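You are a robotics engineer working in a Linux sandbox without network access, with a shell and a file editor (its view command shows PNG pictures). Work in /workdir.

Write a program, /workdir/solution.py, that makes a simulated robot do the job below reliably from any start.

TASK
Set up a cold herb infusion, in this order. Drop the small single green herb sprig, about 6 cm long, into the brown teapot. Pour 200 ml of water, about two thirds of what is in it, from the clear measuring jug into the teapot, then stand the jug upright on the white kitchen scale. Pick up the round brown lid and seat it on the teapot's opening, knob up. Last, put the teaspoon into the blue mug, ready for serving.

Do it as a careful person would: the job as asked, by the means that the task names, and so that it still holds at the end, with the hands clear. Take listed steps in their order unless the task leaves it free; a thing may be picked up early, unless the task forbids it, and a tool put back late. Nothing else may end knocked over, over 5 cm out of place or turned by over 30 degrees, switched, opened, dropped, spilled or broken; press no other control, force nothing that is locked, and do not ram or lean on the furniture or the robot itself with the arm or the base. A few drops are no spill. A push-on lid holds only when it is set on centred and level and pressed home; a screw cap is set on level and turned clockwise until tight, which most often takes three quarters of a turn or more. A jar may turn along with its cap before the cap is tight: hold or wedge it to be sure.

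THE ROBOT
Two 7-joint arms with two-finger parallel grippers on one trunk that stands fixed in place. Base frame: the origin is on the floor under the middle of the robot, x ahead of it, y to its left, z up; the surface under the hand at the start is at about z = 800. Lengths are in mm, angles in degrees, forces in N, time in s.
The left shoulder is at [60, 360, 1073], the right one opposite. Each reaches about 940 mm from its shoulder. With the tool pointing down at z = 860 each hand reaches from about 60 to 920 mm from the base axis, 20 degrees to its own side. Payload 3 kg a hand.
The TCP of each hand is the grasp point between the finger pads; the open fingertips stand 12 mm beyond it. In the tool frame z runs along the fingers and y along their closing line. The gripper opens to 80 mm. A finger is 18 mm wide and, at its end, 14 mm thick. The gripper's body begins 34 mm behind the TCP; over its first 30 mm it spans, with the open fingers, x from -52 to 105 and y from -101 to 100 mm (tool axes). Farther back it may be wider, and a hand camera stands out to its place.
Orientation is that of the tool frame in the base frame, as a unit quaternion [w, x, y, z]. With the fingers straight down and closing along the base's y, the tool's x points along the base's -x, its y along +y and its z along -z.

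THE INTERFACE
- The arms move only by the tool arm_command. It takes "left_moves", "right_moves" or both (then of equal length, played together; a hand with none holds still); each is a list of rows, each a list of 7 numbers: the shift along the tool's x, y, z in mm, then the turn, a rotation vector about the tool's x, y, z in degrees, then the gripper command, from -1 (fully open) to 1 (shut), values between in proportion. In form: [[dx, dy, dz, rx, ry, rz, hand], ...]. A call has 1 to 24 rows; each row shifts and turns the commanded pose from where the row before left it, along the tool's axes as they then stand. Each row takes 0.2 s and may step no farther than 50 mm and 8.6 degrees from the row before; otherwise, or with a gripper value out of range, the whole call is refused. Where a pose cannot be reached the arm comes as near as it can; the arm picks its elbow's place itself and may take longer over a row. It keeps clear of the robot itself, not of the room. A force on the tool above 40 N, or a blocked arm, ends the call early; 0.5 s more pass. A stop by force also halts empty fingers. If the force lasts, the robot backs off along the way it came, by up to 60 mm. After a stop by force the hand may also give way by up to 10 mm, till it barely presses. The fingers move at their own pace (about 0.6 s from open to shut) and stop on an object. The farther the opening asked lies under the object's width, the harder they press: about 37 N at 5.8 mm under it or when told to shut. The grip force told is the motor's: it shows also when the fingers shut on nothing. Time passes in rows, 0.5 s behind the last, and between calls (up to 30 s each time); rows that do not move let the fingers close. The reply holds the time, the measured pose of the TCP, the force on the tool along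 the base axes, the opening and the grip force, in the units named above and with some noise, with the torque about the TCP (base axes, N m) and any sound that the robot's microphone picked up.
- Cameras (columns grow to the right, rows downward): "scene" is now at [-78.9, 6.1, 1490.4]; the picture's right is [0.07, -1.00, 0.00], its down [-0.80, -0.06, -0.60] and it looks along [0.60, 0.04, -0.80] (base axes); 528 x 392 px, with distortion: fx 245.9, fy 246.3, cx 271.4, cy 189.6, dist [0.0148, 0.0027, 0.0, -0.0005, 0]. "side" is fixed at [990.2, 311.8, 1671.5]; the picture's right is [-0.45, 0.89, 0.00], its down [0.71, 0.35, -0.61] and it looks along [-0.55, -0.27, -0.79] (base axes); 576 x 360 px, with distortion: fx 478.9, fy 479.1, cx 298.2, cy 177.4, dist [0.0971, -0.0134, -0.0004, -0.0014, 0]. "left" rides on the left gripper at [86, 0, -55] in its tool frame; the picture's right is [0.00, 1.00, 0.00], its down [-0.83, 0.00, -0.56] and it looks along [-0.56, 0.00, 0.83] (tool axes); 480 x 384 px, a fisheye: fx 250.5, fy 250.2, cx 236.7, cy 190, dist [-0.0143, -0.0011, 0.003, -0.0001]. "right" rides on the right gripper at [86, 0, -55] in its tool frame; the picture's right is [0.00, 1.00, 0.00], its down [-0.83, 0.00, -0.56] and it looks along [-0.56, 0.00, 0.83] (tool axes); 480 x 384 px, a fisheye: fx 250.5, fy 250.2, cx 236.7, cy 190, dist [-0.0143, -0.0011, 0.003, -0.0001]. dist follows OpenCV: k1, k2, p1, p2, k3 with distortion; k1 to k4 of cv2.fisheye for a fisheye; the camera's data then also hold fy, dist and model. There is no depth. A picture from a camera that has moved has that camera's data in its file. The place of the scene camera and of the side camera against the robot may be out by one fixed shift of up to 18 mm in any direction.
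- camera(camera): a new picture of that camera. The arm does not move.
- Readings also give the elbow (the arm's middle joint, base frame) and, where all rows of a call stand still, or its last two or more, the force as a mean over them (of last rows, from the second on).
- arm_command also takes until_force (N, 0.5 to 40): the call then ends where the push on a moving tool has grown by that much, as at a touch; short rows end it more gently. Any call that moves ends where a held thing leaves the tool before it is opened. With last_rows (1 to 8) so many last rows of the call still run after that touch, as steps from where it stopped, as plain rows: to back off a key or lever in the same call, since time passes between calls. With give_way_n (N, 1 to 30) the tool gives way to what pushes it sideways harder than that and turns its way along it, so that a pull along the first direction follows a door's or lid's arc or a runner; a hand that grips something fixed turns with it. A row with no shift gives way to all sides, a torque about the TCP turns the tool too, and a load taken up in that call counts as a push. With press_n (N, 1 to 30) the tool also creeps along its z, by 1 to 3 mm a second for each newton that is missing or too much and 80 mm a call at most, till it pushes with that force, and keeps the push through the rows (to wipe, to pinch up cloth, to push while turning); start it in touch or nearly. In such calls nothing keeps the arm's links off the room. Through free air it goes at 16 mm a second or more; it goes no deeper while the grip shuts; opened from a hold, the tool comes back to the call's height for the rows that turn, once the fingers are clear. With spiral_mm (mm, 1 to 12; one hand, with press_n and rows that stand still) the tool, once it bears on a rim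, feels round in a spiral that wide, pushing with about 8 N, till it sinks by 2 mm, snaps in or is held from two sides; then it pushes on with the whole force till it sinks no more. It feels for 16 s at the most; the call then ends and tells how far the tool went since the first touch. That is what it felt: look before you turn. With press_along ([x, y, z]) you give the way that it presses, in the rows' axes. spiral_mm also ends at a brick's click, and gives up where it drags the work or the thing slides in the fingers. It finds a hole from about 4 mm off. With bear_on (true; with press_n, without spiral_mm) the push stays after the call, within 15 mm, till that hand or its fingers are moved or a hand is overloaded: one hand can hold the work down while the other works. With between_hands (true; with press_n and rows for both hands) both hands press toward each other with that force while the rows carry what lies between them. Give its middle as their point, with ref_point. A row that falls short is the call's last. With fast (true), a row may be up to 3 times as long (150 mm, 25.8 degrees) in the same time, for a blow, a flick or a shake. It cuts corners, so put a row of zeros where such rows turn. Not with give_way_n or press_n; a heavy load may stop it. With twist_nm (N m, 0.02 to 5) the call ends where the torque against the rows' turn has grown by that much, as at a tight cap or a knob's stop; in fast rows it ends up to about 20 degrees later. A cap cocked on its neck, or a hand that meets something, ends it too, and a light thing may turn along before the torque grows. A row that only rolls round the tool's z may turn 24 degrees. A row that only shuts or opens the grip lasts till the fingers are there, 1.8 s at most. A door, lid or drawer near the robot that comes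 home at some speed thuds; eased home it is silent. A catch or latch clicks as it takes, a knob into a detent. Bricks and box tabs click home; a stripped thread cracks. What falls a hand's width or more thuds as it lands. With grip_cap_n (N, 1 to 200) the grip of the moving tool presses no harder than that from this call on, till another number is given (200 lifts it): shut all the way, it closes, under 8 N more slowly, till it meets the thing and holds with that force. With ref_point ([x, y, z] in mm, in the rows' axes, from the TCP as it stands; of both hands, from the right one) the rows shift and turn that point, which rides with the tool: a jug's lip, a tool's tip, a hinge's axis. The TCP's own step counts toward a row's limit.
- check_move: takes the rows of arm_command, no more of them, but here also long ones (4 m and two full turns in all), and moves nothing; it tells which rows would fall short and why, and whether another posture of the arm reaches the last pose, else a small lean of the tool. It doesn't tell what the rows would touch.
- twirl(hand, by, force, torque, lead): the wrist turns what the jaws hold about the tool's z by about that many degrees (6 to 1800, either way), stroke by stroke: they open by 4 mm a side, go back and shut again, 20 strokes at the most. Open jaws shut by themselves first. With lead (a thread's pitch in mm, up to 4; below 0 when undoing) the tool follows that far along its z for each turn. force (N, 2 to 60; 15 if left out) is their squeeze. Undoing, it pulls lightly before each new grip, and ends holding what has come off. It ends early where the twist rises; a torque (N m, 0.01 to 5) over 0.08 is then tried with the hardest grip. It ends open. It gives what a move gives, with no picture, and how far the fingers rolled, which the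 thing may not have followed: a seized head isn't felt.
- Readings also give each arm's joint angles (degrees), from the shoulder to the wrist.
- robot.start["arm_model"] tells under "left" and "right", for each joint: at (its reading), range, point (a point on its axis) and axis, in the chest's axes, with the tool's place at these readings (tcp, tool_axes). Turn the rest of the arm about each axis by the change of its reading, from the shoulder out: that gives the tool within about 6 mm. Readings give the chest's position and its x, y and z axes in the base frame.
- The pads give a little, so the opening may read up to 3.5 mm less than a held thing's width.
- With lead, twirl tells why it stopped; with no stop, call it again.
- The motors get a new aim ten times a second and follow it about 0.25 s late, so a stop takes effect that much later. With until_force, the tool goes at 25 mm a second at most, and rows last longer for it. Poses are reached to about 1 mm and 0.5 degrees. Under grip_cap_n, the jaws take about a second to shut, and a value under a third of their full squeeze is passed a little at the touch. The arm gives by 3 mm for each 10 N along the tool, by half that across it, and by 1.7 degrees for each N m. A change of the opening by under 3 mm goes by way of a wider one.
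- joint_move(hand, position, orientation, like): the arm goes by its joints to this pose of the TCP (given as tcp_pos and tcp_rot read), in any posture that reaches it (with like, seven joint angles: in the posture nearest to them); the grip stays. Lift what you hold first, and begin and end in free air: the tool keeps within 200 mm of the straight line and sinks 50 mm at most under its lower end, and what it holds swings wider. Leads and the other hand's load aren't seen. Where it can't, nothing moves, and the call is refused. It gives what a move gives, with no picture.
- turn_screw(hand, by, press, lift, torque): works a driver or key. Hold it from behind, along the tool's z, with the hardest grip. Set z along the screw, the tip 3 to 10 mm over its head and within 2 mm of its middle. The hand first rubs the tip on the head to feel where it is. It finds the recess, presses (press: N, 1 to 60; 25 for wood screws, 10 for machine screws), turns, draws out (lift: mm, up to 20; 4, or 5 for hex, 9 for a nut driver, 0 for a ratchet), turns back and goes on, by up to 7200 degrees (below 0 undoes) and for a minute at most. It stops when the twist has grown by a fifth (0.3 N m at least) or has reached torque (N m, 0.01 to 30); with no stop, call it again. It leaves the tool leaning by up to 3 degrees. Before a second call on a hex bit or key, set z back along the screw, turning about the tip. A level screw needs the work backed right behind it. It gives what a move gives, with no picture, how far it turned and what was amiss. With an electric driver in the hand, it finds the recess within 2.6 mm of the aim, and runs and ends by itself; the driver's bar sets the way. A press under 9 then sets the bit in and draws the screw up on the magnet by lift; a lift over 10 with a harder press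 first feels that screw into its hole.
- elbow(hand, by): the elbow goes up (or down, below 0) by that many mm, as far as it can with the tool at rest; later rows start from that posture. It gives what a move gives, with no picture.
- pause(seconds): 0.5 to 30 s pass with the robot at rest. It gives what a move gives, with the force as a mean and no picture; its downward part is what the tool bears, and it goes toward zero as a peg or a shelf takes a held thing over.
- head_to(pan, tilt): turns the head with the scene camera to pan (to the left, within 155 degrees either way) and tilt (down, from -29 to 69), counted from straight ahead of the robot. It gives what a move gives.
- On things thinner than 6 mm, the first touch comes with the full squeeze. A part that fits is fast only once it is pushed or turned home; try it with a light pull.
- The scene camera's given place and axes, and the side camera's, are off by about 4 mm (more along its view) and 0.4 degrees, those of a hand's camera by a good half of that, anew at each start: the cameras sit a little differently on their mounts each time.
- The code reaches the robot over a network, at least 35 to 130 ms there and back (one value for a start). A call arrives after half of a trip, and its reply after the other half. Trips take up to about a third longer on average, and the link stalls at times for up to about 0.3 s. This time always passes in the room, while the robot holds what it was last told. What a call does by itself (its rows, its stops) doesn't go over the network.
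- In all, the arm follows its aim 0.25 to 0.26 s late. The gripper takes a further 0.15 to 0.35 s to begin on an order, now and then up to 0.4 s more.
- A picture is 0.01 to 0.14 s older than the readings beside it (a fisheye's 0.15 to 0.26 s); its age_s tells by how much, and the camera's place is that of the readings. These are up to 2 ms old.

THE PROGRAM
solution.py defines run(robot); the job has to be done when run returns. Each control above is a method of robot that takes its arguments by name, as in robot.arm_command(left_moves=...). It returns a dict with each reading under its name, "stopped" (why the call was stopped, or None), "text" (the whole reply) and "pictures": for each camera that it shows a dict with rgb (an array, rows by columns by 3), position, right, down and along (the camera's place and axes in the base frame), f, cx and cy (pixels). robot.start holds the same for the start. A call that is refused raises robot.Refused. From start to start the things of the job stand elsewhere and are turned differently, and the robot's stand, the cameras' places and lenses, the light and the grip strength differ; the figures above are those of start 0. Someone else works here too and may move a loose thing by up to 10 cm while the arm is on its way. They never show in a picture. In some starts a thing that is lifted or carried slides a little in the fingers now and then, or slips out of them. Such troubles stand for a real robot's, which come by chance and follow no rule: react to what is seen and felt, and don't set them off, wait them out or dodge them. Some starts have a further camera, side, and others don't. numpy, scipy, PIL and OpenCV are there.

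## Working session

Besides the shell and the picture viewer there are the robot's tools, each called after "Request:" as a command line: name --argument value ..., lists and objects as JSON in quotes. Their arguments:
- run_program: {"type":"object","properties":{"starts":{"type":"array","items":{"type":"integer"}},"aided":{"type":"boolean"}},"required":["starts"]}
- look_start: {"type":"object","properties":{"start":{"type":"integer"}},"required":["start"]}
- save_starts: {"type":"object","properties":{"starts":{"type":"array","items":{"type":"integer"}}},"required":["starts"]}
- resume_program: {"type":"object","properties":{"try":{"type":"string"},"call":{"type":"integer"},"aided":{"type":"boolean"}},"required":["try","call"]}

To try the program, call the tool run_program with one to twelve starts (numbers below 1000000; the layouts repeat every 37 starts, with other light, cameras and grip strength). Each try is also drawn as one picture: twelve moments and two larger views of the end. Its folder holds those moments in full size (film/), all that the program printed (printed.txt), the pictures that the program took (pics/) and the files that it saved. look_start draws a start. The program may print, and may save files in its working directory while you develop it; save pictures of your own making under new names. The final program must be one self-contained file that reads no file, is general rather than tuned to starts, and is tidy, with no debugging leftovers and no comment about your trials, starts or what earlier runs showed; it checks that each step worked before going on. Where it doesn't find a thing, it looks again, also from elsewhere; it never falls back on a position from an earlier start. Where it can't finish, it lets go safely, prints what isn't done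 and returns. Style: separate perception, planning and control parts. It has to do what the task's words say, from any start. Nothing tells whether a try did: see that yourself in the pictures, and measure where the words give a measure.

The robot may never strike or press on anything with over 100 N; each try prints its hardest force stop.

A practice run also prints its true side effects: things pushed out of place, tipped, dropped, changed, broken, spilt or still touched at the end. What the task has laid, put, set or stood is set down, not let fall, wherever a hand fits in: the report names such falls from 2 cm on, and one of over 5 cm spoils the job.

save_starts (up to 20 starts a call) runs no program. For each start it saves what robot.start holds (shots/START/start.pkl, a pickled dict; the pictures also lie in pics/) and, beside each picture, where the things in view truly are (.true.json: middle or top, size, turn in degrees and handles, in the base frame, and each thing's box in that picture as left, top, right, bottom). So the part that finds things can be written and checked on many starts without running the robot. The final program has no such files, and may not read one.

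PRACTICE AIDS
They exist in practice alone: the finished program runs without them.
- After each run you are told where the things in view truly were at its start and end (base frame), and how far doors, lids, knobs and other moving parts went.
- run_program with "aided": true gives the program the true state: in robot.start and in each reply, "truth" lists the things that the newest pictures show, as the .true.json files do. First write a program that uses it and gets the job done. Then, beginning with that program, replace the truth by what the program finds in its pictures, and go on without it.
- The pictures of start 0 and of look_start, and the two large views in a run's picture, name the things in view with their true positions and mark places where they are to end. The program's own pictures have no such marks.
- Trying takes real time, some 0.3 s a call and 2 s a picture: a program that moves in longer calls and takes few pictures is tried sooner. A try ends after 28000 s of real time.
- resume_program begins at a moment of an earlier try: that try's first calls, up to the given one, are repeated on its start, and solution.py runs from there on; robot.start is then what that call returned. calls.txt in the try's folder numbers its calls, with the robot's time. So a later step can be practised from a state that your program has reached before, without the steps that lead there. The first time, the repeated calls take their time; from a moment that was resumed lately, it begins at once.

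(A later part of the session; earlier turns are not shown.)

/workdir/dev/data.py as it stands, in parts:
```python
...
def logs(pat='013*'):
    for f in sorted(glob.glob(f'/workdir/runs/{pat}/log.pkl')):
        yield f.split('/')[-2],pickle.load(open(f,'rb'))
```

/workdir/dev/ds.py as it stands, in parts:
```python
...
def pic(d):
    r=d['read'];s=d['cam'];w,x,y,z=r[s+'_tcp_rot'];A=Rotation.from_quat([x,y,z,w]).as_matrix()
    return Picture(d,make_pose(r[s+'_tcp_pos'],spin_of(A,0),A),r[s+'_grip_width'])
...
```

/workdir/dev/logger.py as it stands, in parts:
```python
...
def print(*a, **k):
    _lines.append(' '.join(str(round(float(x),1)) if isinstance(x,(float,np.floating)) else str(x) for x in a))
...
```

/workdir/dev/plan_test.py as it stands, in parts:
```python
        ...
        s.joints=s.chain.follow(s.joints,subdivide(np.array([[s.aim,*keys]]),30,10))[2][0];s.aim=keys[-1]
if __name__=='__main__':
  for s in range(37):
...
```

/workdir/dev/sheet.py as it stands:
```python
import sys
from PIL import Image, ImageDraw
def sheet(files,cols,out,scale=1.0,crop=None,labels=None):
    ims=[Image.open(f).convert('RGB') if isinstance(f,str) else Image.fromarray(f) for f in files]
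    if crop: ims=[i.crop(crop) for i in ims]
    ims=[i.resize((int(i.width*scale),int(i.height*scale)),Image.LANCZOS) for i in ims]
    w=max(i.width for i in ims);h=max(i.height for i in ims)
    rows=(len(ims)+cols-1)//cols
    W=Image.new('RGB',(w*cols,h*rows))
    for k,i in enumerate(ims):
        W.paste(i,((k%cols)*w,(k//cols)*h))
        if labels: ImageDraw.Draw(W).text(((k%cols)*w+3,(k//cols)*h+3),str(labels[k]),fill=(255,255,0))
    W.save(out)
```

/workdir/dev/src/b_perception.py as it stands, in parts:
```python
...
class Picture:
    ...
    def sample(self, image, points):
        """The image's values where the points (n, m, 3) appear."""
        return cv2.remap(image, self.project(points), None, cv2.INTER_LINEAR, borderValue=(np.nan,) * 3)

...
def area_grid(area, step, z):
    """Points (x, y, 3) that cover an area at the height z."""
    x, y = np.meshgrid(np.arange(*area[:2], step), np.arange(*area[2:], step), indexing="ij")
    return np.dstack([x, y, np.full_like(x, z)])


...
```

```bash
cd /workdir/dev; cat src/d_control.py
```

```text
# ======================================================================================
# Control
# ======================================================================================

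SURVEY_SPOTS = ((470, 400), (610, 170))         # where the cameras look down from, each on its own side
SECOND_SPOTS = ((400, 160), (620, 380))
PARKING_SPOT = (380, 640)
ATTEMPTS = 5
GRIP_WIDTHS = {"sprig": (2.0, 50.0), "jug": (2.0, 7.0), "lid": (15.0, 23.0), "spoon": (3.0, 33.0)}


class Setback(Exception):
    """A step did not go as planned, and may be tried again."""


class GiveUp(Exception):
    """The job cannot be finished."""


# What a hand holds, the pose in which it took it up, and the opening that frees it.
Load = namedtuple("Load", "name rest opening")


class Arm:
    """One arm with its gripper and camera. aim is the pose that it was last told to take, and anchor the
    best guess at the robot's own commanded pose, from which the next rows count."""

    def __init__(self, robot, side):
        self.robot, self.side = robot, side
        self.sign = 1 if side == "left" else -1
        self.reading = start = robot.start
        self.chain = Chain(start["arm_model"][side], np.array(start["chest position"]), np.array(start["chest axes"]))
        self.aim = np.zeros(7)
        self.aim = self.anchor = self.measured()
        self.asked_opening = self.opening
        self.load = None
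        self.home = self.survey_pose(SURVEY_SPOTS[0])
        self.home_joints = self.chain.follow(self.joints, subdivide(np.array([[self.aim, self.home]]), 30, 10))[2][0]

    @property
    def joints(self):
        return np.array(self.reading[self.side + "_joint angles"])

    @property
    def opening(self):
        return self.reading[self.side + "_grip_width"]

    def measured(self):
        w, x, y, z = self.reading[self.side + "_tcp_rot"]
        axes = Rotation.from_quat([x, y, z, w]).as_matrix()
        return make_pose(self.reading[self.side + "_tcp_pos"], spin_of(axes, self.aim[3]), axes)

    def survey_pose(self, spot):
        return viewpoint(self, np.array([spot[0], self.sign * spot[1], TABLE_Z]), 440, 4, azimuth=0)

    def play(self, poses, **options):
        """Sends the poses as rows. Returns why the robot stopped early, or None."""
        grip = np.clip(1 - self.asked_opening / 40, -1, 1)
        path = np.vstack([self.anchor, poses])
        for first in range(0, len(poses), 24):
            part = path[first:first + 25]
            axes = tool_axes(part)
            back = axes[:-1].swapaxes(1, 2)
            shifts = (back @ np.diff(part[:, :3], axis=0)[..., None])[..., 0]
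            turns = Rotation.from_matrix(back @ axes[1:]).as_rotvec(degrees=True)
            rows = np.column_stack([shifts, turns, np.full(len(shifts), grip)])
            self.reading = self.robot.arm_command(**{self.side + "_moves": rows.tolist()}, **options)
            self.aim = part[len(part) // 2]
            if self.reading["stopped"] or np.linalg.norm(self.measured()[:3] - part[-1, :3]) > 8:
                self.aim = self.anchor = self.measured()
                return self.reading["stopped"] or "fell short of its pose"
        self.aim = path[-1]
        self.anchor = (self.aim + self.measured()) / 2
        return None

    def path(self, keys, step, turn_step):
        return subdivide(np.array([self.anchor, *keys]), step, turn_step)

    def check_load(self):
        if self.load and self.opening < GRIP_WIDTHS[self.load.name][0]:
            name, self.load = self.load.name, None
            raise Setback(f"the {name} slipped out of the hand")

    def move(self, *keys, step=40.0, turn_step=8.0, **options):
        """Goes through the key poses, and checks that it got there with what it holds."""
        stopped = self.play(self.path(keys, step, turn_step), **options)
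        self.check_load()
        if stopped:
            raise Setback(f"the {self.side} arm {stopped}")

    def lower(self, pose):
        """A slow move that gives up at any touch."""
        self.move(pose, step=5, until_force=6)

    def touch(self, pose, force=4.0, step=2.0):
        """Creeps towards the pose until the hand feels a touch. Tells whether it did."""
        stopped = self.play(self.path([pose], step, 2), until_force=force)
        self.check_load()
        return stopped is not None

    def preset(self, opening):
        """Lets the fingers go to this opening during the next move."""
        self.asked_opening = opening

    def grasp(self, name):
        """Shuts the fingers, and checks that they hold something of the right width."""
        load = Load(name, self.aim, self.asked_opening)
        self.preset(0)
        self.play([self.anchor] * 3)
        width, (least, most) = self.opening, GRIP_WIDTHS[name]
        if not least <= width <= most:
            self.release(load.opening)
            raise Setback(f"the fingers missed the {name}: they shut to {width} mm")
        self.load = load

    def release(self, opening):
        self.load = None
        self.preset(opening)
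        self.play([self.anchor] * 3)

    def wait(self, seconds):
        self.reading = self.robot.pause(seconds=seconds)
        self.check_load()

    def rise(self, z=TRAVEL_Z, step=25.0):
        if self.aim[2] < z:
            self.move(at_height(self.aim, z), step=step)

    def go_home(self):
        """Up out of the way and back to the first posture, which also clears any drift of the elbow."""
        if np.allclose(self.aim, self.home):
            return
        if self.aim[2] < TRAVEL_Z + 110:
            self.play(self.path([at_height(self.aim, TRAVEL_Z + 110)], 30, 8))
        x, y, z, w = Rotation.from_matrix(tool_axes(self.home)).as_quat()
        try:
            self.reading = self.robot.joint_move(hand=self.side, position=self.home[:3].tolist(),
                                                 orientation=[w, x, y, z], like=self.home_joints.tolist())
            self.aim = self.anchor = self.home
        except self.robot.Refused:
            self.move(self.home)

    def picture(self):
        return Picture(self.robot.camera(camera=self.side)["pictures"][self.side], self.measured(), self.opening)


class Job:
    def __init__(self, robot):
        self.left, self.right = self.arms = Arm(robot, "left"), Arm(robot, "right")
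        self.things = {}        # what stands free on the table, by name
        self.clutter = None
        self.settled = set()    # what needs no more looking for
        self.poured = False

    # ---- Looking ---------------------------------------------------------------------

    def survey(self, *needed):
        """Finds the things and the clutter from above; looks from elsewhere if one is missing."""
        pictures = []
        known = {name: thing for name, thing in self.things.items() if name in self.settled}
        for spots in (SURVEY_SPOTS, SECOND_SPOTS):
            for arm in self.arms:
                arm.go_home()
            for arm in self.arms:
                for spot in spots:
                    arm.move(arm.survey_pose(spot))
                    pictures.append(arm.picture())
                arm.move(arm.home)
            self.things = {**known, **find_things(pictures, [name for name in BULK if name not in self.settled])}
            self.clutter = Clutter(pictures, self.things)
            missing = [name for name in needed if name not in self.things]
            if not missing:
                return
        raise GiveUp("cannot find the " + " or the ".join(missing))

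    def look(self, arm, name):
        """Measures a thing from where the hand is now. Returns how far it was from where it was thought."""
        seen = measure(name, arm.picture(), self.things[name])
        if seen is None:
            raise Setback(f"the {name} is no longer where it was")
        moved, self.things[name] = seen.distance_to(self.things[name]), seen
        if moved > 10:
            print("  moved", name, moved)
        return moved

    def follow(self, arm, name, lookout, **pace):
        """Goes to the lookout pose for a thing and measures it, again if it was not where expected."""
        for _ in range(4):
            arm.move(lookout(self.things[name]), **pace)
            if self.look(arm, name) < 10:
                return self.things[name]
        raise Setback(f"the {name} does not stay in one place")

    def obstacles(self, *without):
        return Obstacles(self.things, self.clutter, without)

    # ---- Picking up and putting back -------------------------------------------------

    def pick(self, name, planner, arms):
        """Grasps a thing that lies on the table, looking again at each stage on the way to it."""
        def plan(candidates):
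            grasp = planner(candidates, self.obstacles(name), self.things[name])
            if grasp is None or grasp.clearance < 0:
                raise Setback(f"there is no room to grasp the {name}")
            grasp.arm.preset(grasp.opening)
            return grasp

        grasp = plan(arms)
        arm = grasp.arm
        self.follow(arm, name, lambda thing: viewpoint(arm, thing.point((0, 0, 0)), 290,
                                                       azimuth=np.clip(grasp.pose[3], -200, 200)))
        pose, planned_for = plan([arm]).pose, self.things[name]
        arm.move(at_height(pose, TRAVEL_Z + 20), at_height(pose, TRAVEL_Z - 20))
        arm.lower(shifted(pose, 60 * Z))
        if self.look(arm, name) > 10:
            raise Setback(f"the {name} has been moved")
        thing = self.things[name]
        pose = shifted(pose, thing.point((0, 0, 0)) - planned_for.point((0, 0, 0)))
        arm.lower(shifted(pose, 10 * Z))
        if arm.touch(pose, force=3, step=1):
            arm.move(shifted(arm.aim, 0.6 * Z))
        arm.picture()
        arm.grasp(name)
        print(name, "width", arm.opening)
        del self.things[name]
        return arm, thing

    @staticmethod
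    def put_back(arm):
        """Sets what the hand holds down where it was taken from."""
        rest, opening = arm.load.rest, arm.load.opening
        high = max(arm.aim[2], rest[2] + 45)
        if np.hypot(*(arm.aim - rest)[:2]) > 15:
            high = max(high, rest[2] + CARRY_Z - TABLE_Z + 35)
        arm.move(at_height(arm.aim, high), at_height(rest, high), shifted(rest, 45 * Z), step=18, turn_step=4)
        arm.touch(rest, force=3, step=3)
        arm.release(opening)

    def recover(self):
        """Frees the hands and takes them out of the way."""
        for arm in self.arms:
            try:
                if arm.load:
                    self.put_back(arm)
            except Setback as why:
                print(f"While putting a thing back: {why}.")
                if arm.load:
                    arm.touch(at_height(arm.aim, arm.load.rest[2]), force=3, step=4)
                    arm.release(arm.load.opening)
            arm.go_home()

    def over_pot(self, arm, low_z):
        """Carries what the hand holds to the teapot and measures its mouth. Returns the hand's spin."""
        spin = plan_pot_approach(arm, self.obstacles("teapot"), self.things["teapot"], low_z)
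        if spin is None:
            raise Setback("the teapot is out of reach")
        self.follow(arm, "teapot", lambda pot: pot_lookout(pot, spin), step=30)
        return spin

    # ---- The sprig -------------------------------------------------------------------

    def drop_sprig(self):
        self.survey("sprig", "teapot")
        arm, _ = self.pick("sprig", plan_sprig_grasp, self.arms)
        arm.rise(TRAVEL_Z + 15)
        release_z = TABLE_Z + POT_HEIGHT - 2
        spin = self.over_pot(arm, release_z)
        pot = self.things["teapot"]
        arm.move(make_pose((pot.x, pot.y, release_z + 40), spin), step=25)
        arm.picture()
        print("sprig touch", arm.touch(make_pose((pot.x, pot.y, release_z), spin), step=5))
        arm.release(40)
        arm.move(shifted(arm.aim, 35 * Z), step=12)
        arm.preset(70)
        arm.rise()
        arm.move(pot_lookout(pot, spin))
        arm.picture()
        self.settled.add("sprig")

    # ---- The water -------------------------------------------------------------------

    def take_jug(self):
        arm = self.left
        arm.preset(PINCH_OPENING)
        self.follow(arm, "jug", lambda jug: viewpoint(arm, jug.point((0, 0, 100)), 255))
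        plan = plan_pour(arm, self.obstacles("jug"), self.things["jug"], self.things["teapot"])
        if plan is None or plan.clearance < 0:
            raise Setback("there is no way to pour from where the jug stands")
        print("pour plan", plan.hold.side, plan.hold.facing, np.round(plan[1:]))
        grasp = plan.hold.upright(self.things["jug"].point((0, 0, 0)), plan.grasp_yaw)
        arm.move(at_height(grasp, TRAVEL_Z + 60), shifted(grasp, 60 * Z))
        if self.look(arm, "jug") > 10:
            raise Setback("the jug has been moved")
        jug = self.things["jug"]
        grasp = plan.hold.upright(jug.point((0, 0, 0)), plan.grasp_yaw + wrap(jug.yaw - plan.grasp_yaw))
        arm.move(shifted(grasp, 55 * Z))
        arm.move(grasp, step=4, until_force=4)
        self.look(arm, "jug")
        arm.grasp("jug")
        print("jug width", arm.opening, arm.reading["left_grip_force"])
        arm.picture()
        del self.things["jug"]
        arm.move(shifted(arm.aim, (CARRY_Z - jug.z) * Z), step=12)
        arm.picture()
        return plan

    def pour(self, hold, yaw):
        arm = self.left
        pot = self.follow(arm, "teapot", lambda pot: hold.pouring(pot, yaw, 0), step=18, turn_step=6)
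        self.right.picture()
        tilts = (20, 40, 52, 55, 65, FINAL_TILT)
        path = [hold.pouring(pot, yaw, tilt) for tilt in (0, *tilts)]
        try:
            arm.move(*path[1:4], step=15, turn_step=3)
            arm.move(*path[4:], turn_step=0.5)
            arm.wait(4)
            print("tilt", hold.tilt(arm.measured()), arm.opening)
            arm.picture()
            self.poured = True
        finally:
            tilt = hold.tilt(arm.aim)
            arm.move(*[pose for pose in path[::-1] if hold.tilt(pose) < tilt + 0.1], step=15, turn_step=3)

    def stand_jug(self, hold):
        arm = self.left

        def foot(scale):
            return scale.point((22, 0, SCALE_HEIGHT))

        scale = self.things["scale"]
        yaw = plan_jug_stand(arm, self.obstacles("scale"), hold, foot(scale), scale.yaw + 180)
        if yaw is None:
            raise Setback("the scale is out of reach")
        scale = self.follow(arm, "scale", lambda scale: hold.upright(np.r_[foot(scale)[:2], CARRY_Z], yaw), step=18, turn_step=6)
        stand = hold.upright(foot(scale), yaw)
        arm.move(shifted(stand, 40 * Z), step=15)
        if not arm.touch(shifted(stand, -6 * Z), step=2.5):
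            raise Setback("the jug met no scale")
        print("stand", arm.aim[2] - stand[2])
        arm.release(PINCH_OPENING)
        arm.move(shifted(arm.aim, -50 * tool_axes(arm.aim)[:, 2]), step=15)
        arm.rise(TRAVEL_Z + 40)
        self.things["jug"] = Thing(*foot(scale)[:2], yaw, foot(scale)[2])
        arm.move(viewpoint(arm, scale.point((-84, 0, SCALE_HEIGHT)), 250, azimuth=scale.yaw))
        arm.picture()
        self.settled |= {"jug", "scale"}

    def pour_water(self):
        self.survey("jug", "teapot", "scale")
        self.right.move(self.right.survey_pose(PARKING_SPOT))
        plan = self.take_jug()
        if not self.poured:
            self.pour(plan.hold, plan.pour_yaw)
        self.stand_jug(plan.hold)

    # ---- The lid ---------------------------------------------------------------------

    def seat_lid(self):
        self.survey("lid", "teapot")
        arm, lid = self.pick("lid", plan_lid_grasp, self.arms)
        seat_z = arm.aim[2] - lid.z + TABLE_Z + LID_SEAT_HEIGHT
        arm.move(shifted(arm.aim, 60 * Z), step=12)
        arm.picture()
        arm.rise(TRAVEL_Z + 15)
        spin = self.over_pot(arm, seat_z)
        pot = self.things["teapot"]
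        arm.move(make_pose((pot.x, pot.y, seat_z + 30), spin), step=25)
        arm.picture()
        print("lid touch", arm.touch(make_pose((pot.x, pot.y, seat_z - 10), spin), force=6), arm.aim[2] - seat_z, arm.opening)
        arm.release(44)
        arm.rise()
        arm.move(pot_lookout(pot, spin))
        arm.picture()
        self.settled |= {"lid", "teapot"}

    # ---- The spoon -------------------------------------------------------------------

    def take_spoon(self, planner):
        arm, spoon = self.pick("spoon", planner, [self.right])
        back = turn(Z, -spoon.yaw)
        hold = back @ (arm.measured()[:3] - spoon.point((0, 0, 0))), back @ tool_axes(arm.aim)
        arm.move(shifted(arm.aim, 130 * Z), step=15)
        return arm, spoon_in_hand(arm.picture(), hold)

    def shift_spoon(self):
        """Lays the spoon in a free place, turned so that the serving grasp has room."""
        arm, hold = self.take_spoon(plan_shifting_grasp)
        arm.rise()
        rest = plan_spoon_rest(arm, self.obstacles(), *hold, (440, 660, -380, -60))
        if rest is None:
            raise Setback("there is no free place for the spoon")
        arm.move(at_height(rest, TRAVEL_Z))
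        arm.lower(shifted(rest, 10 * Z))
        arm.touch(rest, force=3)
        arm.release(44)
        axes = tool_axes(rest) @ hold[1].T
        self.things["spoon"] = Thing(*(rest[:3] - axes @ hold[0])[:2], np.degrees(np.arctan2(axes[1, 0], axes[0, 0])))
        arm.go_home()

    def serve_spoon(self):
        self.survey("spoon", "mug")
        grasp = plan_serving_grasp([self.right], self.obstacles("spoon"), self.things["spoon"])
        if grasp is None or grasp.clearance < 9:
            print("shifting the spoon")
            self.shift_spoon()
        arm, hold = self.take_spoon(plan_serving_grasp)
        arm.rise(TRAVEL_Z + 50)
        stand = plan_spoon_stand(arm, self.obstacles("mug"), self.things["mug"], *hold)
        if stand is None:
            raise Setback("the mug is out of reach")
        azimuth, lean, spin = stand
        mug = self.follow(arm, "mug", lambda mug: shifted(spoon_in_mug(mug, azimuth, lean, *hold, spin), (MUG_HEIGHT + 50) * Z), step=25)
        low = spoon_in_mug(mug, azimuth, lean, *hold, spin)
        arm.move(shifted(low, (MUG_HEIGHT + 10) * Z), step=15)
        arm.picture()
        arm.lower(shifted(low, 25 * Z))
        print("spoon touch", arm.touch(low, force=2.5), arm.aim[2] - low[2], np.round(stand))
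        arm.release(15)
        arm.move(shifted(arm.aim, -45 * tool_axes(arm.aim)[:, 2]), step=8)
        arm.rise(TRAVEL_Z + 40)
        arm.move(viewpoint(arm, mug.point((0, 0, MUG_HEIGHT)), 260, azimuth=spin))
        arm.picture()
        self.settled.add("spoon")

    # ---- The whole job ---------------------------------------------------------------

    def attempt(self, step):
        for _ in range(ATTEMPTS):
            try:
                return step()
            except Setback as why:
                reason = str(why)
                print(f"Setback: {reason}.")
                self.recover()
        raise GiveUp(reason)


def run(robot):
    job = Job(robot)
    steps = [("the sprig is not in the teapot", job.drop_sprig),
             ("the water is not poured, with the jug stood on the scale", job.pour_water),
             ("the lid is not on the teapot", job.seat_lid),
             ("the teaspoon is not in the mug", job.serve_spoon)]
    try:
        while steps:
            job.attempt(steps[0][1])
            steps.pop(0)
    except GiveUp as why:
        print(f"Stopping: {why}. Not done: " + "; ".join(undone for undone, _ in steps) + ".")
    job.recover()
```

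```bash
cd /workdir/dev; cat logger.py ds.py data.py aided_stub.py e2.py f14.py f3.py; ls ../runs
```

```text
# ---- development only: logs pictures and events
import pickle as _pickle, sys as _sys, builtins as _bi
_run = run
_lines = []
def print(*a, **k):
    _lines.append(' '.join(str(round(float(x),1)) if isinstance(x,(float,np.floating)) else str(x) for x in a))
_NAMES={'marjoram sprig':'sprig','teapot':'teapot','measuring jug':'jug','teapot lid':'lid','teaspoon':'spoon','mug':'mug','kitchen scale pan':'scale'}
class _Spy:
    def __init__(s, robot):
        s._r = robot; s.start = robot.start; s.Refused = robot.Refused; s.log = []; s.last = robot.start; s.n = 0; s.trace=[]
        s._note(robot.start,'start')
    def _note(s, r, name):
        if 'TRUE' not in globals(): globals()['TRUE']={}
        for t in r.get('truth') or []:
            if t['name'] in _NAMES: TRUE[t['name']] = t
        if 'time' in r:
            s.last = r
            s.trace.append((s.n,name,_sys._getframe(2).f_code.co_name,{k:v for k,v in r.items() if k not in('pictures','truth','arm_model','text')},{_NAMES[t['name']]:t for t in r.get('truth') or [] if t['name'] in _NAMES}))
            for k in r:
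                if 'sound' in k or 'hear' in k or 'micro' in k: print('  [%d] %s: %s'%(s.n,k,r[k]))
            if r.get('stopped') and 'as was asked' not in r['stopped']: print('  [%d] %s'%(s.n,r['stopped'][:90]))
    def __getattr__(s, name):
        f = getattr(s._r, name)
        def call(**k):
            s.n += 1
            r = f(**k); s._note(r,name)
            if name == 'camera':
                fr = _sys._getframe(1); tags = []
                while fr and len(tags) < 5:
                    tags.append(fr.f_code.co_name + (':'+fr.f_locals['name'] if isinstance(fr.f_locals.get('name'),str) else '')); fr = fr.f_back
                d = dict(r['pictures'][k['camera']]); d.update(cam=k['camera'], tags=tags, call=s.n, truth={_NAMES[n]:t for n,t in TRUE.items()}, seen=[_NAMES[t['name']] for t in r.get('truth') or [] if t['name'] in _NAMES],
                    read={a:b for a,b in s.last.items() if a not in('pictures','truth','text','arm_model')})
                s.log.append(d)
            return r
        return call
def run(robot):
    spy = _Spy(robot)
    try: _run(spy)
    finally:
        _pickle.dump(spy.log, open('log.pkl','wb')); _pickle.dump(spy.trace, open('trace.pkl','wb'))
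        open('out.txt','w').write('\n'.join(_lines)+'\n')
        _bi.print(' | '.join(l for l in _lines if not l.startswith('#'))[-900:])
import pickle,glob,numpy as np,cv2,time
exec(open('src/a_geometry.py').read()); exec(open('src/c_planning.py').read()); exec(open('src/b_perception.py').read())
from data import logs
from sheet import sheet
def pic(d):
    r=d['read'];s=d['cam'];w,x,y,z=r[s+'_tcp_rot'];A=Rotation.from_quat([x,y,z,w]).as_matrix()
    return Picture(d,make_pose(r[s+'_tcp_pos'],spin_of(A,0),A),r[s+'_grip_width'])
def true(d):
    T=d['truth']
    def th(n,off=0,dy=0,key='centre'):
        x=T[n];p=np.array(x[key][:2])+off*heading(x['yaw']+dy)[:2];return Thing(p[0],p[1],x['yaw']+dy)
    return dict(teapot=th('teapot',3.5),jug=th('jug',-14.5),lid=th('lid'),mug=th('mug',-19),scale=th('scale',-18,90,'top'),sprig=th('sprig'),spoon=th('spoon'))
def dots(im,P,pts,col,s=1):
    for u,v in P.project(pts).reshape(-1,2)*s+(s-1)/2:
        if 0<=u<im.shape[1]-1 and 0<=v<im.shape[0]-1: im[int(round(v)),int(round(u))]=col
def draw(im,P,outlines,place,axes,col,s=1):
    for m,pts,tan,rad in outlines:
        c=pts@axes.T+place; t=tan@axes.T; sight=c-P.position; D=np.linalg.norm(sight,axis=1,keepdims=True)
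        o=np.cross(sight,t); o/=np.linalg.norm(o,axis=1,keepdims=True)
        e=rad[:,None]/np.sqrt(np.maximum(1-(rad[:,None]/D)**2,.3))
        for u,v in P.project(c+e*o)*s+(s-1)/2:
            if 0<=u<im.shape[1] and 0<=v<im.shape[0]: cv2.circle(im,(int(round(u)),int(round(v))),1 if s>1 else 0,col,-1)
def crop(P,name,things,half=110,size=330):
    t=things[0]; u,v=P.project(t.point((0,0,{'teapot':80,'jug':90,'mug':60}.get(name,10))))
    s=3; im=cv2.resize(np.uint8(np.clip(P.data['rgb']*(150/np.median(P.data['rgb'][...,0][50:250]))**.7,0,255)),None,fx=s,fy=s,interpolation=cv2.INTER_CUBIC)
    for t,c in zip(things,[(0,255,255),(255,0,255)]):
        if t is not None and name in MODELS: draw(im,P,MODELS[name].sharp+MODELS[name].rough,t.point((0,0,0)),turn(Z,t.yaw),c,s)
    im=cv2.getRectSubPix(im,(2*half*s,2*half*s),(float(u*s),float(v*s)))
    return cv2.resize(im,(size,size),interpolation=cv2.INTER_AREA)
import pickle,glob,numpy as np
def logs(pat='013*'):
    for f in sorted(glob.glob(f'/workdir/runs/{pat}/log.pkl')):
        yield f.split('/')[-2],pickle.load(open(f,'rb'))
FINAL_TILT=73.6
class Picture:
    def __init__(s,d,pose,opening): s.pose=pose
TRUE={}
def _things():
    def th(n,off=0,dy=0,key='centre'):
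        x=TRUE[n];p=np.array(x[key][:2])+off*heading(x['yaw']+dy)[:2];return Thing(p[0],p[1],x['yaw']+dy)
    return dict(teapot=th('teapot',3.5),jug=th('measuring jug',-14.5),lid=th('teapot lid'),mug=th('mug',-19),scale=th('kitchen scale pan',-18,90,'top'),sprig=th('marjoram sprig'),spoon=th('teaspoon'))
def find_things(pictures,names): return {k:v for k,v in _things().items() if k in names}
def measure(name,picture,near): return _things()[name]
class Clutter:
    def __init__(s,pictures,things):
        sc=things['scale'];o=np.array([sc.x-510,sc.y-350,0,0])
        s.c=np.array([(794,210,1050,36),(833,122,1051,36),(791,215,951,38),(815,115,956,50),(856,-25,1006,65),(760,370,937,105),(760,-300,846,45),(760,-390,840,40),(580,-520,840,45),(620,-525,840,45)])+o
    def distance(s,P):
        d=np.full(P.shape[:-1],500,np.float32)
        for x,y,top,r in s.c: d=np.minimum(d,np.hypot(np.maximum(np.hypot(P[...,0]-x,P[...,1]-y)-r,0),np.maximum(P[...,2]-top,0)))
        return d

def spoon_in_hand(picture,hold):
    t=TRUE['teaspoon']; A=turn(Z,t['yaw'])@turn(Y,t['tilt']); print('spoon tilt',t['tilt'])
    o=np.array(t['centre'])-7*A[:,2]
    return A.T@(picture.pose[:3]-o), A.T@tool_axes(picture.pose)
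def run(robot):
    job = Job(robot)
    for arm in job.arms:
        for x, y in ((460, 130), (520, 130), (640, 330), (700, 330)):
            arm.move(arm.survey_pose((x, y)))
            arm.picture()
            if x == 640:
                arm.wait(0.5); arm.picture()
        arm.move(arm.survey_pose((470, 400)))
exec(open('ds.py').read())
import sys
ims=[]
for run,L in logs(sys.argv[1]):
    if run.split('start')[1] not in sys.argv[2:]: continue
    Ps=[pic(d) for d in L if d['tags'][1]=='survey'][:4]; T=true(L[3]); t0=time.time(); C=Clutter(Ps,T); print(time.time()-t0)
    G=area_grid(C.AREA,2.0,800.); v=np.nan_to_num(np.dstack([fuse(Ps,G,[P.sample(np.float32(P.data['rgb'][...,c]),G) for P in Ps]) for c in range(3)]))
    ims.append(np.uint8(v)); h=cv2.resize(C.heights,v.shape[1::-1],interpolation=cv2.INTER_NEAREST)
    c=cv2.applyColorMap(np.uint8(np.clip(h,0,255)),cv2.COLORMAP_TURBO)[...,::-1]; ims.append(np.where((h>0)[...,None],c,np.uint8(v*.6)))
    P=Ps[1]; ims.append(np.uint8(P.data['rgb']*(0.35+0.65*(1-np.nan_to_num(C.wood(P))))[...,None])[:350])
sheet(ims,3,'v.png')
exec(open('ds.py').read())
import sys,collections
E=collections.defaultdict(list)
for run,L in logs(sys.argv[1]):
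    Ps=[pic(d) for d in L[:4]]; T=true(L[3]); out=[]
    for n in BULK:
        t0=time.time(); th,fit=Matcher(n,Ps).search(WORK_AREA) if n!='sprig' else (find_sprig(Ps,WORK_AREA),1)
        if th is None: out.append(n+' NONE'); continue
        dy=wrap(th.yaw-T[n].yaw) if n!='sprig' else wrap(2*(th.yaw-T[n].yaw))/2
        e=[th.x-T[n].x,th.y-T[n].y,dy*(n!='lid'),fit,time.time()-t0]
        if np.hypot(*e[:2])>8 or abs(e[2])>(15 if n=='sprig' else 5): out.append('%s %.0f,%.0f,%.0f f%.2f'%(n,*e[:4]))
        else: E[n].append(e)
    if out: print(run[9:],' | '.join(out))
np.set_printoptions(suppress=True)
for n,e in E.items(): print(n,len(e),np.median(e,0).round(2),np.std(e,0).round(2),'minfit',np.min(e,0)[3].round(2))
003_start0
004_start0
005_start0
006_start13
006_start50
007_start50
008_start1
008_start17
009_start1
010_start17
011_start21
012_start1
013_start2
013_start3
013_start4
013_start5
013_start6
013_start7
014_start11
014_start12
014_start24
014_start28
014_start29
014_start36
014_start54
014_start9
015_start34
015_start45
015_start57
015_start8
```

```bash
cd /workdir/dev; cat > g1.py <<'E'
exec(open('ds.py').read())
import sys
for run,L in logs('015*'):
    if run.split('start')[1] not in sys.argv[1:]: continue
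    sheet([d['rgb'] for i,d in enumerate(L) if i%5!=3],4,'v.png')
    for d in L: print(d['cam'],np.round(d['position'],1),d.get('age_s'),np.round(d['along'],3))
E
python3 g1.py 34
```

```text
left [ 430.1  129.6 1236.3] 0.182 [ 0.316 -0.    -0.949]
left [ 492.6  130.  1237. ] 0.195 [ 0.313 -0.003 -0.95 ]
left [ 609.8  330.7 1238.3] 0.205 [ 0.313 -0.004 -0.95 ]
left [ 609.5  329.7 1238.3] 0.182 [ 0.313 -0.002 -0.95 ]
left [ 668.9  330.2 1236.3] 0.204 [ 0.314 -0.002 -0.949]
right [ 429.7 -127.5 1238.8] 0.157 [ 0.315 -0.002 -0.949]
right [ 490.8 -129.9 1238.2] 0.157 [ 0.313 -0.001 -0.95 ]
right [ 608.6 -332.2 1233.5] 0.17 [ 0.312  0.003 -0.95 ]
right [ 608.3 -331.8 1233.9] 0.17 [ 0.313  0.002 -0.95 ]
right [ 665.8 -331.4 1239.1] 0.159 [ 0.314  0.002 -0.95 ]
```

View /workdir/dev/v.png

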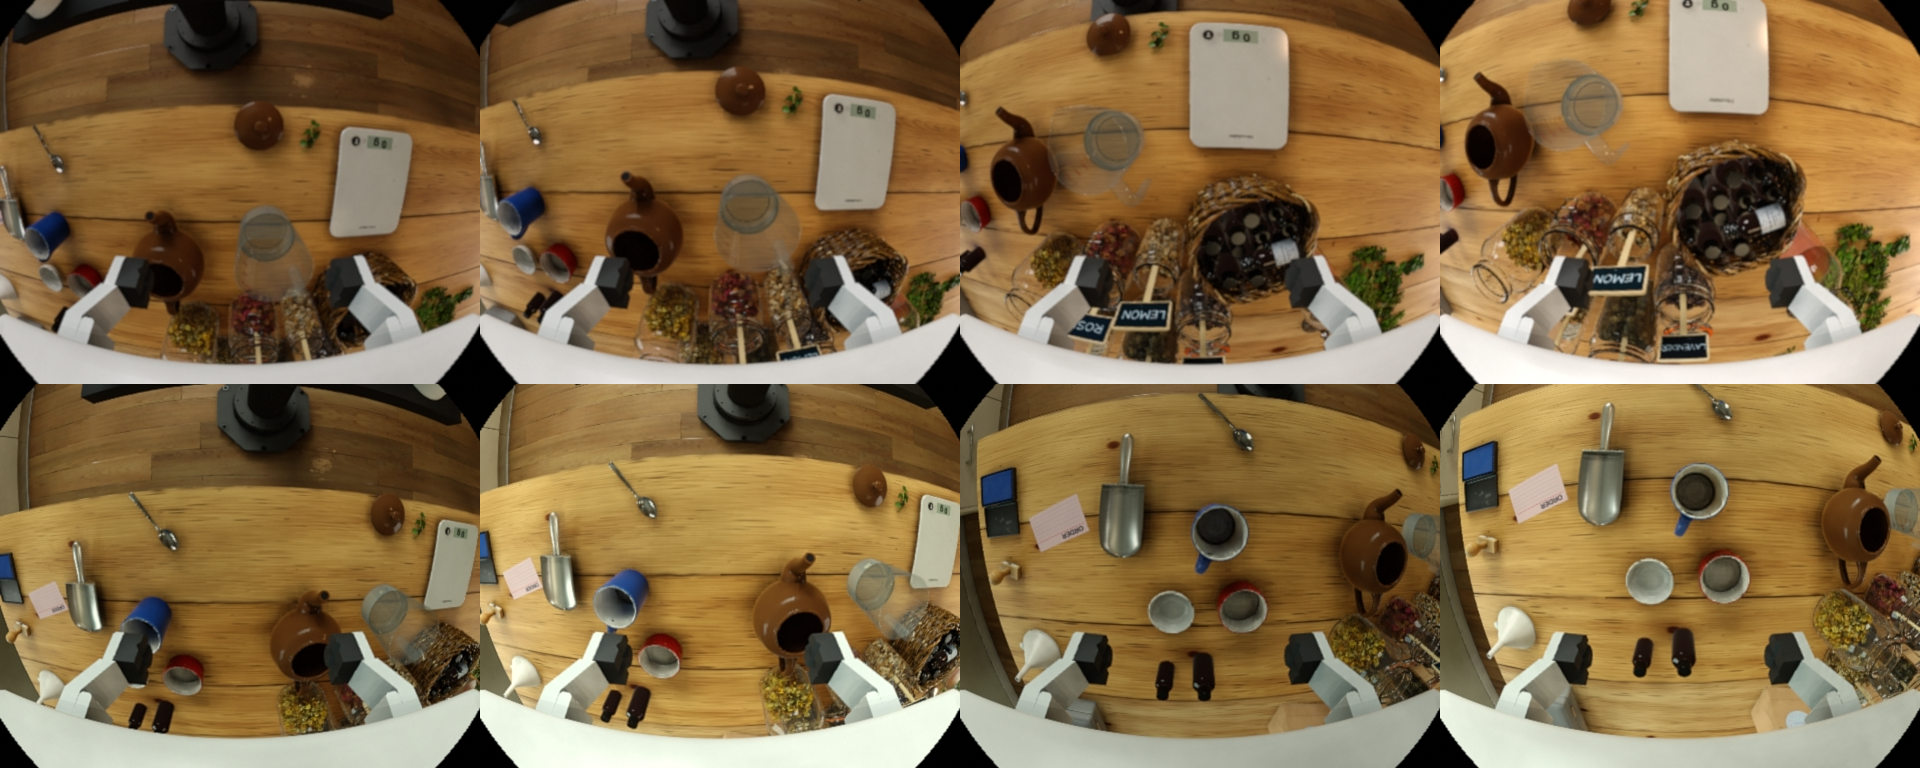

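```bash
cd /workdir/dev; cat > g2.py <<'E'
exec(open('ds.py').read())
import sys
def stereo_points(first, second, show=None):
    focal, depths = 240.0, 96
    base = np.float64(first.position - second.position)
    along = base / np.linalg.norm(base)
    across = np.cross(along, Z) / np.linalg.norm(np.cross(along, Z))
    down = np.cross(along, across)
    u, v = np.meshgrid(np.arange(-240, 420), np.arange(-380, 381))
    rays = u[..., None] * along + v[..., None] * across + focal * down
    ims=[];ok=[]
    for p in (second, first):
        c = p.sample(np.ascontiguousarray(np.moveaxis(p.colours,0,2)), p.position + rays)
        ok.append(np.isfinite(c[...,0]))
        ims.append(np.uint8(np.clip(np.nan_to_num(c)*(60,120,120)+(170,128,100),0,255)))
    m = cv2.StereoSGBM_create(0, depths, BS, P1=P1*BS*BS, P2=P2*BS*BS, disp12MaxDiff=1, uniquenessRatio=UQ, speckleWindowSize=SP, speckleRange=1, mode=cv2.STEREO_SGBM_MODE_HH)
    d = m.compute(ims[0], ims[1]) / 16
    ok0 = ndimage.binary_erosion(ok[0],iterations=4); ok1=ndimage.binary_erosion(ok[1],iterations=4)
    rows, cols = np.indices(d.shape)
    good = (d > 1) & ok0 & ok1[rows, np.clip(cols - np.int32(d), 0, None)]
    pts = second.position + rays * (np.linalg.norm(base) / np.maximum(d,1))[..., None]
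    if show is not None:
        h=np.clip(pts[...,2]-800+20,0,280)/280*255
        c=cv2.applyColorMap(np.uint8(h),cv2.COLORMAP_TURBO)[...,::-1]
        rgb=np.uint8(np.nan_to_num(second.sample(np.float32(second.data['rgb']),second.position+rays)))
        show+= [rgb.swapaxes(0,1)[60:600:,::1], np.where(good[...,None],c,0).swapaxes(0,1)[60:600]]
    return pts[good]
BS,P1,P2,UQ,SP=5,24,96,12,60
if __name__=='__main__':
  for run,L in logs('015*'):
    if run.split('start')[1] not in sys.argv[1:]: continue
    Ps=[pic(d) for d in L]; ims=[]
    for a,b in ((1,0),(4,2),(6,5),(9,7)):
        t0=time.time(); p=stereo_points(Ps[a],Ps[b],ims); print(time.time()-t0, np.median(p[abs(p[:,2]-800)<25,2]))
    sheet([cv2.resize(i,None,fx=.63,fy=.63,interpolation=cv2.INTER_NEAREST) for i in ims],4,'v.png')
E
python3 g2.py 34
```

```text
0.8587405681610107 795.7321472892029
0.745896577835083 812.2237944681765
0.7468211650848389 781.36485653615
0.7897958755493164 803.5441339213701
```

View /workdir/dev/v.png

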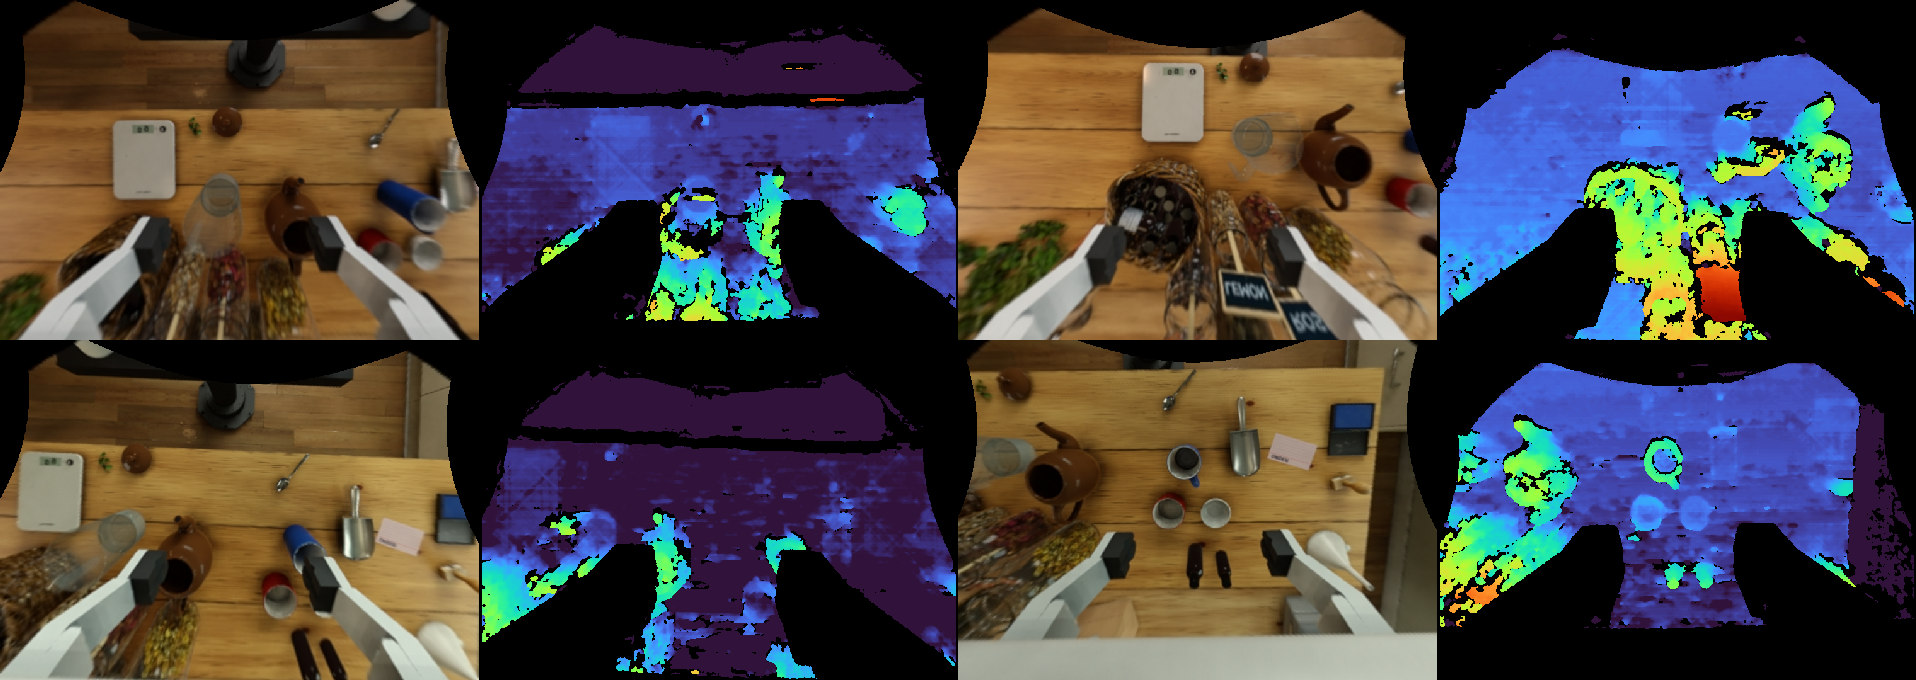

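```bash
cd /workdir/dev; cat > g3.py <<'E'
exec(open('ds.py').read())
def sh(A,B,area):
    G=area_grid(area,1.0,800.)
    a,b=[np.nan_to_num(P.sample(np.ascontiguousarray(P.colours[0]),G)) for P in (A,B)]
    a,b=[cv2.GaussianBlur(i,(0,0),2)-cv2.GaussianBlur(i,(0,0),12) for i in (a,b)]
    w=np.eye(2,3,dtype=np.float32); cc,w=cv2.findTransformECC(a,b,w,cv2.MOTION_TRANSLATION)
    return np.round([w[1,2],w[0,2]],2)
for run,L in logs('015*'):
    Ps=[pic(d) for d in L]
    print(run, 'same place', sh(Ps[2],Ps[3],(450,650,250,550)), sh(Ps[7],Ps[8],(450,650,-600,-250)), 'read', np.round(Ps[3].position-Ps[2].position,1), np.round(Ps[8].position-Ps[7].position,1),
      'pair A', sh(Ps[0],Ps[1],(430,500,-150,420)), sh(Ps[5],Ps[6],(430,500,-450,50)),'pair B(paused)',sh(Ps[3],Ps[4],(450,650,250,550)), sh(Ps[8],Ps[9],(450,650,-600,-400)))
E
python3 g3.py
```

```text
015_start34 same place [-0.56 -0.84] [-0.36  0.19] read [-0.3 -1.   0. ] [-0.3  0.4  0.4] pair A [-0.72  1.46] [ 1.98 -2.5 ] pair B(paused) [-1.11  0.22] [-1.84 -0.87]
015_start45 same place [0.03 1.09] [-0.87  0.35] read [-0.1 -0.5 -0.3] [-0.3  0.7 -0.1] pair A [-1.8  1. ] [ 2.49 -0.11] pair B(paused) [-0.9   0.34] [-4.41  0.92]
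015_start57 same place [-0.54 -0.42] [-0.48  0.53] read [ 0.3 -0.2 -0.5] [-0.1  0.7  0.2] pair A [0.06 1.45] [-1.99 -0.6 ] pair B(paused) [-1.58 -0.19] [-2.03  0.15]
015_start8 same place [-1.23  0.6 ] [-0.53  0.57] read [-0.3 -0.3 -0.2] [-0.4  0.2 -0.2] pair A [1.74 0.26] [ 1.5  -0.44] pair B(paused) [-0.26 -0.23] [-3.2   0.84]
```

```bash
cd /workdir/dev; cat f10.py; python3 f10.py '01[34]*' 2>&1 | tail -30; grep -h -E "width|pour plan|touch" ../runs/01[34]*/out.txt | sort | cut -c1-70 | column -c 200 | head -50
```

```text
exec(open('ds.py').read())
import sys,collections
E=collections.defaultdict(list)
for run,L in logs(sys.argv[1]):
    seen=collections.Counter()
    for d in L:
        if not d['tags'][1].startswith('look:'): continue
        n=d['tags'][1][5:]; T=true(d)[n]; P=pic(d); key=n+' '+'/'.join(d['tags'][2:5]).replace(':'+n,'')[:32]
        if n=='teapot' and P.opening<5 or n=='mug' or n=='spoon' and (abs(d['truth'][n]['centre'][2]-807)>4): continue
        near=Thing(T.x+3,T.y-3,T.yaw+2)
        th,fit=locate(n,[P],near),(Matcher(n,[P]).settle(near[:3])[1] if n!='sprig' else 1)
        if th is None: print(run[9:],d['call'],key,'NONE'); continue
        dy=wrap(th.yaw-T.yaw) if n!='sprig' else wrap(2*(th.yaw-T.yaw))/2
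        e=[th.x-T.x,th.y-T.y,dy*(n!='lid'),fit]
        if np.hypot(*e[:2])>8 or abs(e[2])>(15 if n=='sprig' else 5): print(run[9:],d['call'],key,'%.0f,%.0f,%.0f f%.2f'%tuple(e))
        else: E[key].append(e)
np.set_printoptions(suppress=True)
for n,e in sorted(E.items()): print(n,len(e),np.median(e,0).round(1),np.std(e,0).round(1),'minfit',np.min(e,0)[3].round(2))
2 52 jug take_jug/pour_water/attempt -2,-1,6 f0.50
4 52 jug take_jug/pour_water/attempt -1,-1,6 f0.55
6 52 jug take_jug/pour_water/attempt -0,-2,5 f0.53
6 102 teapot follow/over_pot/seat_lid -2,-3,11 f0.77
11 103 teapot follow/over_pot/seat_lid 2,-0,9 f0.73
24 49 jug take_jug/pour_water/attempt 0,-2,6 f0.71
24 255 spoon pick/take_spoon/shift_spoon NONE
29 17 sprig pick/drop_sprig/attempt -9,-24,1 f1.00
29 69 jug take_jug/pour_water/attempt NONE
54 210 spoon follow/pick/take_spoon -1,-4,6 f0.81
54 215 spoon pick/take_spoon/shift_spoon 8,-3,1 f0.66
9 201 spoon follow/pick/take_spoon NONE
9 203 spoon follow/pick/take_spoon -10,0,-2 f0.84
9 206 spoon pick/take_spoon/shift_spoon NONE
jug follow/take_jug/pour_water 14 [-0.6 -1.5  0.1  0.7] [2.  1.3 0.9 0. ] minfit 0.64
jug take_jug/pour_water/attempt 23 [-1.2  0.5 -0.6  0.6] [1.4 3.  2.5 0.1] minfit 0.46
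lid follow/pick/seat_lid 15 [-0.4  0.   0.   0.8] [1.9 1.9 0.  0.1] minfit 0.66
lid pick/seat_lid/attempt 15 [-2.3 -0.5  0.   0.8] [2.2 1.9 0.  0.1] minfit 0.63
scale follow/stand_jug/pour_water 14 [-1.  -0.8 -0.1  0.9] [2.3 1.6 0.3 0.1] minfit 0.67
spoon follow/pick/take_spoon 55 [0.  0.  0.1 1. ] [2.2 1.5 0.9 0. ] minfit 0.73
spoon pick/take_spoon/serve_spoon 31 [ 0.6 -0.4  0.1  0.9] [2.8 1.5 0.8 0. ] minfit 0.76
spoon pick/take_spoon/shift_spoon 18 [0.1 0.6 0.1 0.9] [2.2 1.8 0.8 0.1] minfit 0.65
sprig follow/pick/drop_sprig 17 [-0.3 -0.5  2.2  1. ] [2.4 2.1 0.9 0. ] minfit 1.0
sprig pick/drop_sprig/attempt 16 [ 0.2 -0.4  2.   1. ] [2.7 2.  1.1 0. ] minfit 1.0
teapot follow/over_pot/drop_sprig 14 [-0.4 -1.5 -0.3  0.8] [1.8 2.  0.6 0.1] minfit 0.65
teapot follow/over_pot/seat_lid 12 [-1.8 -0.1  1.9  0.7] [1.6 1.9 1.3 0.1] minfit 0.48bash: column: command not found
```

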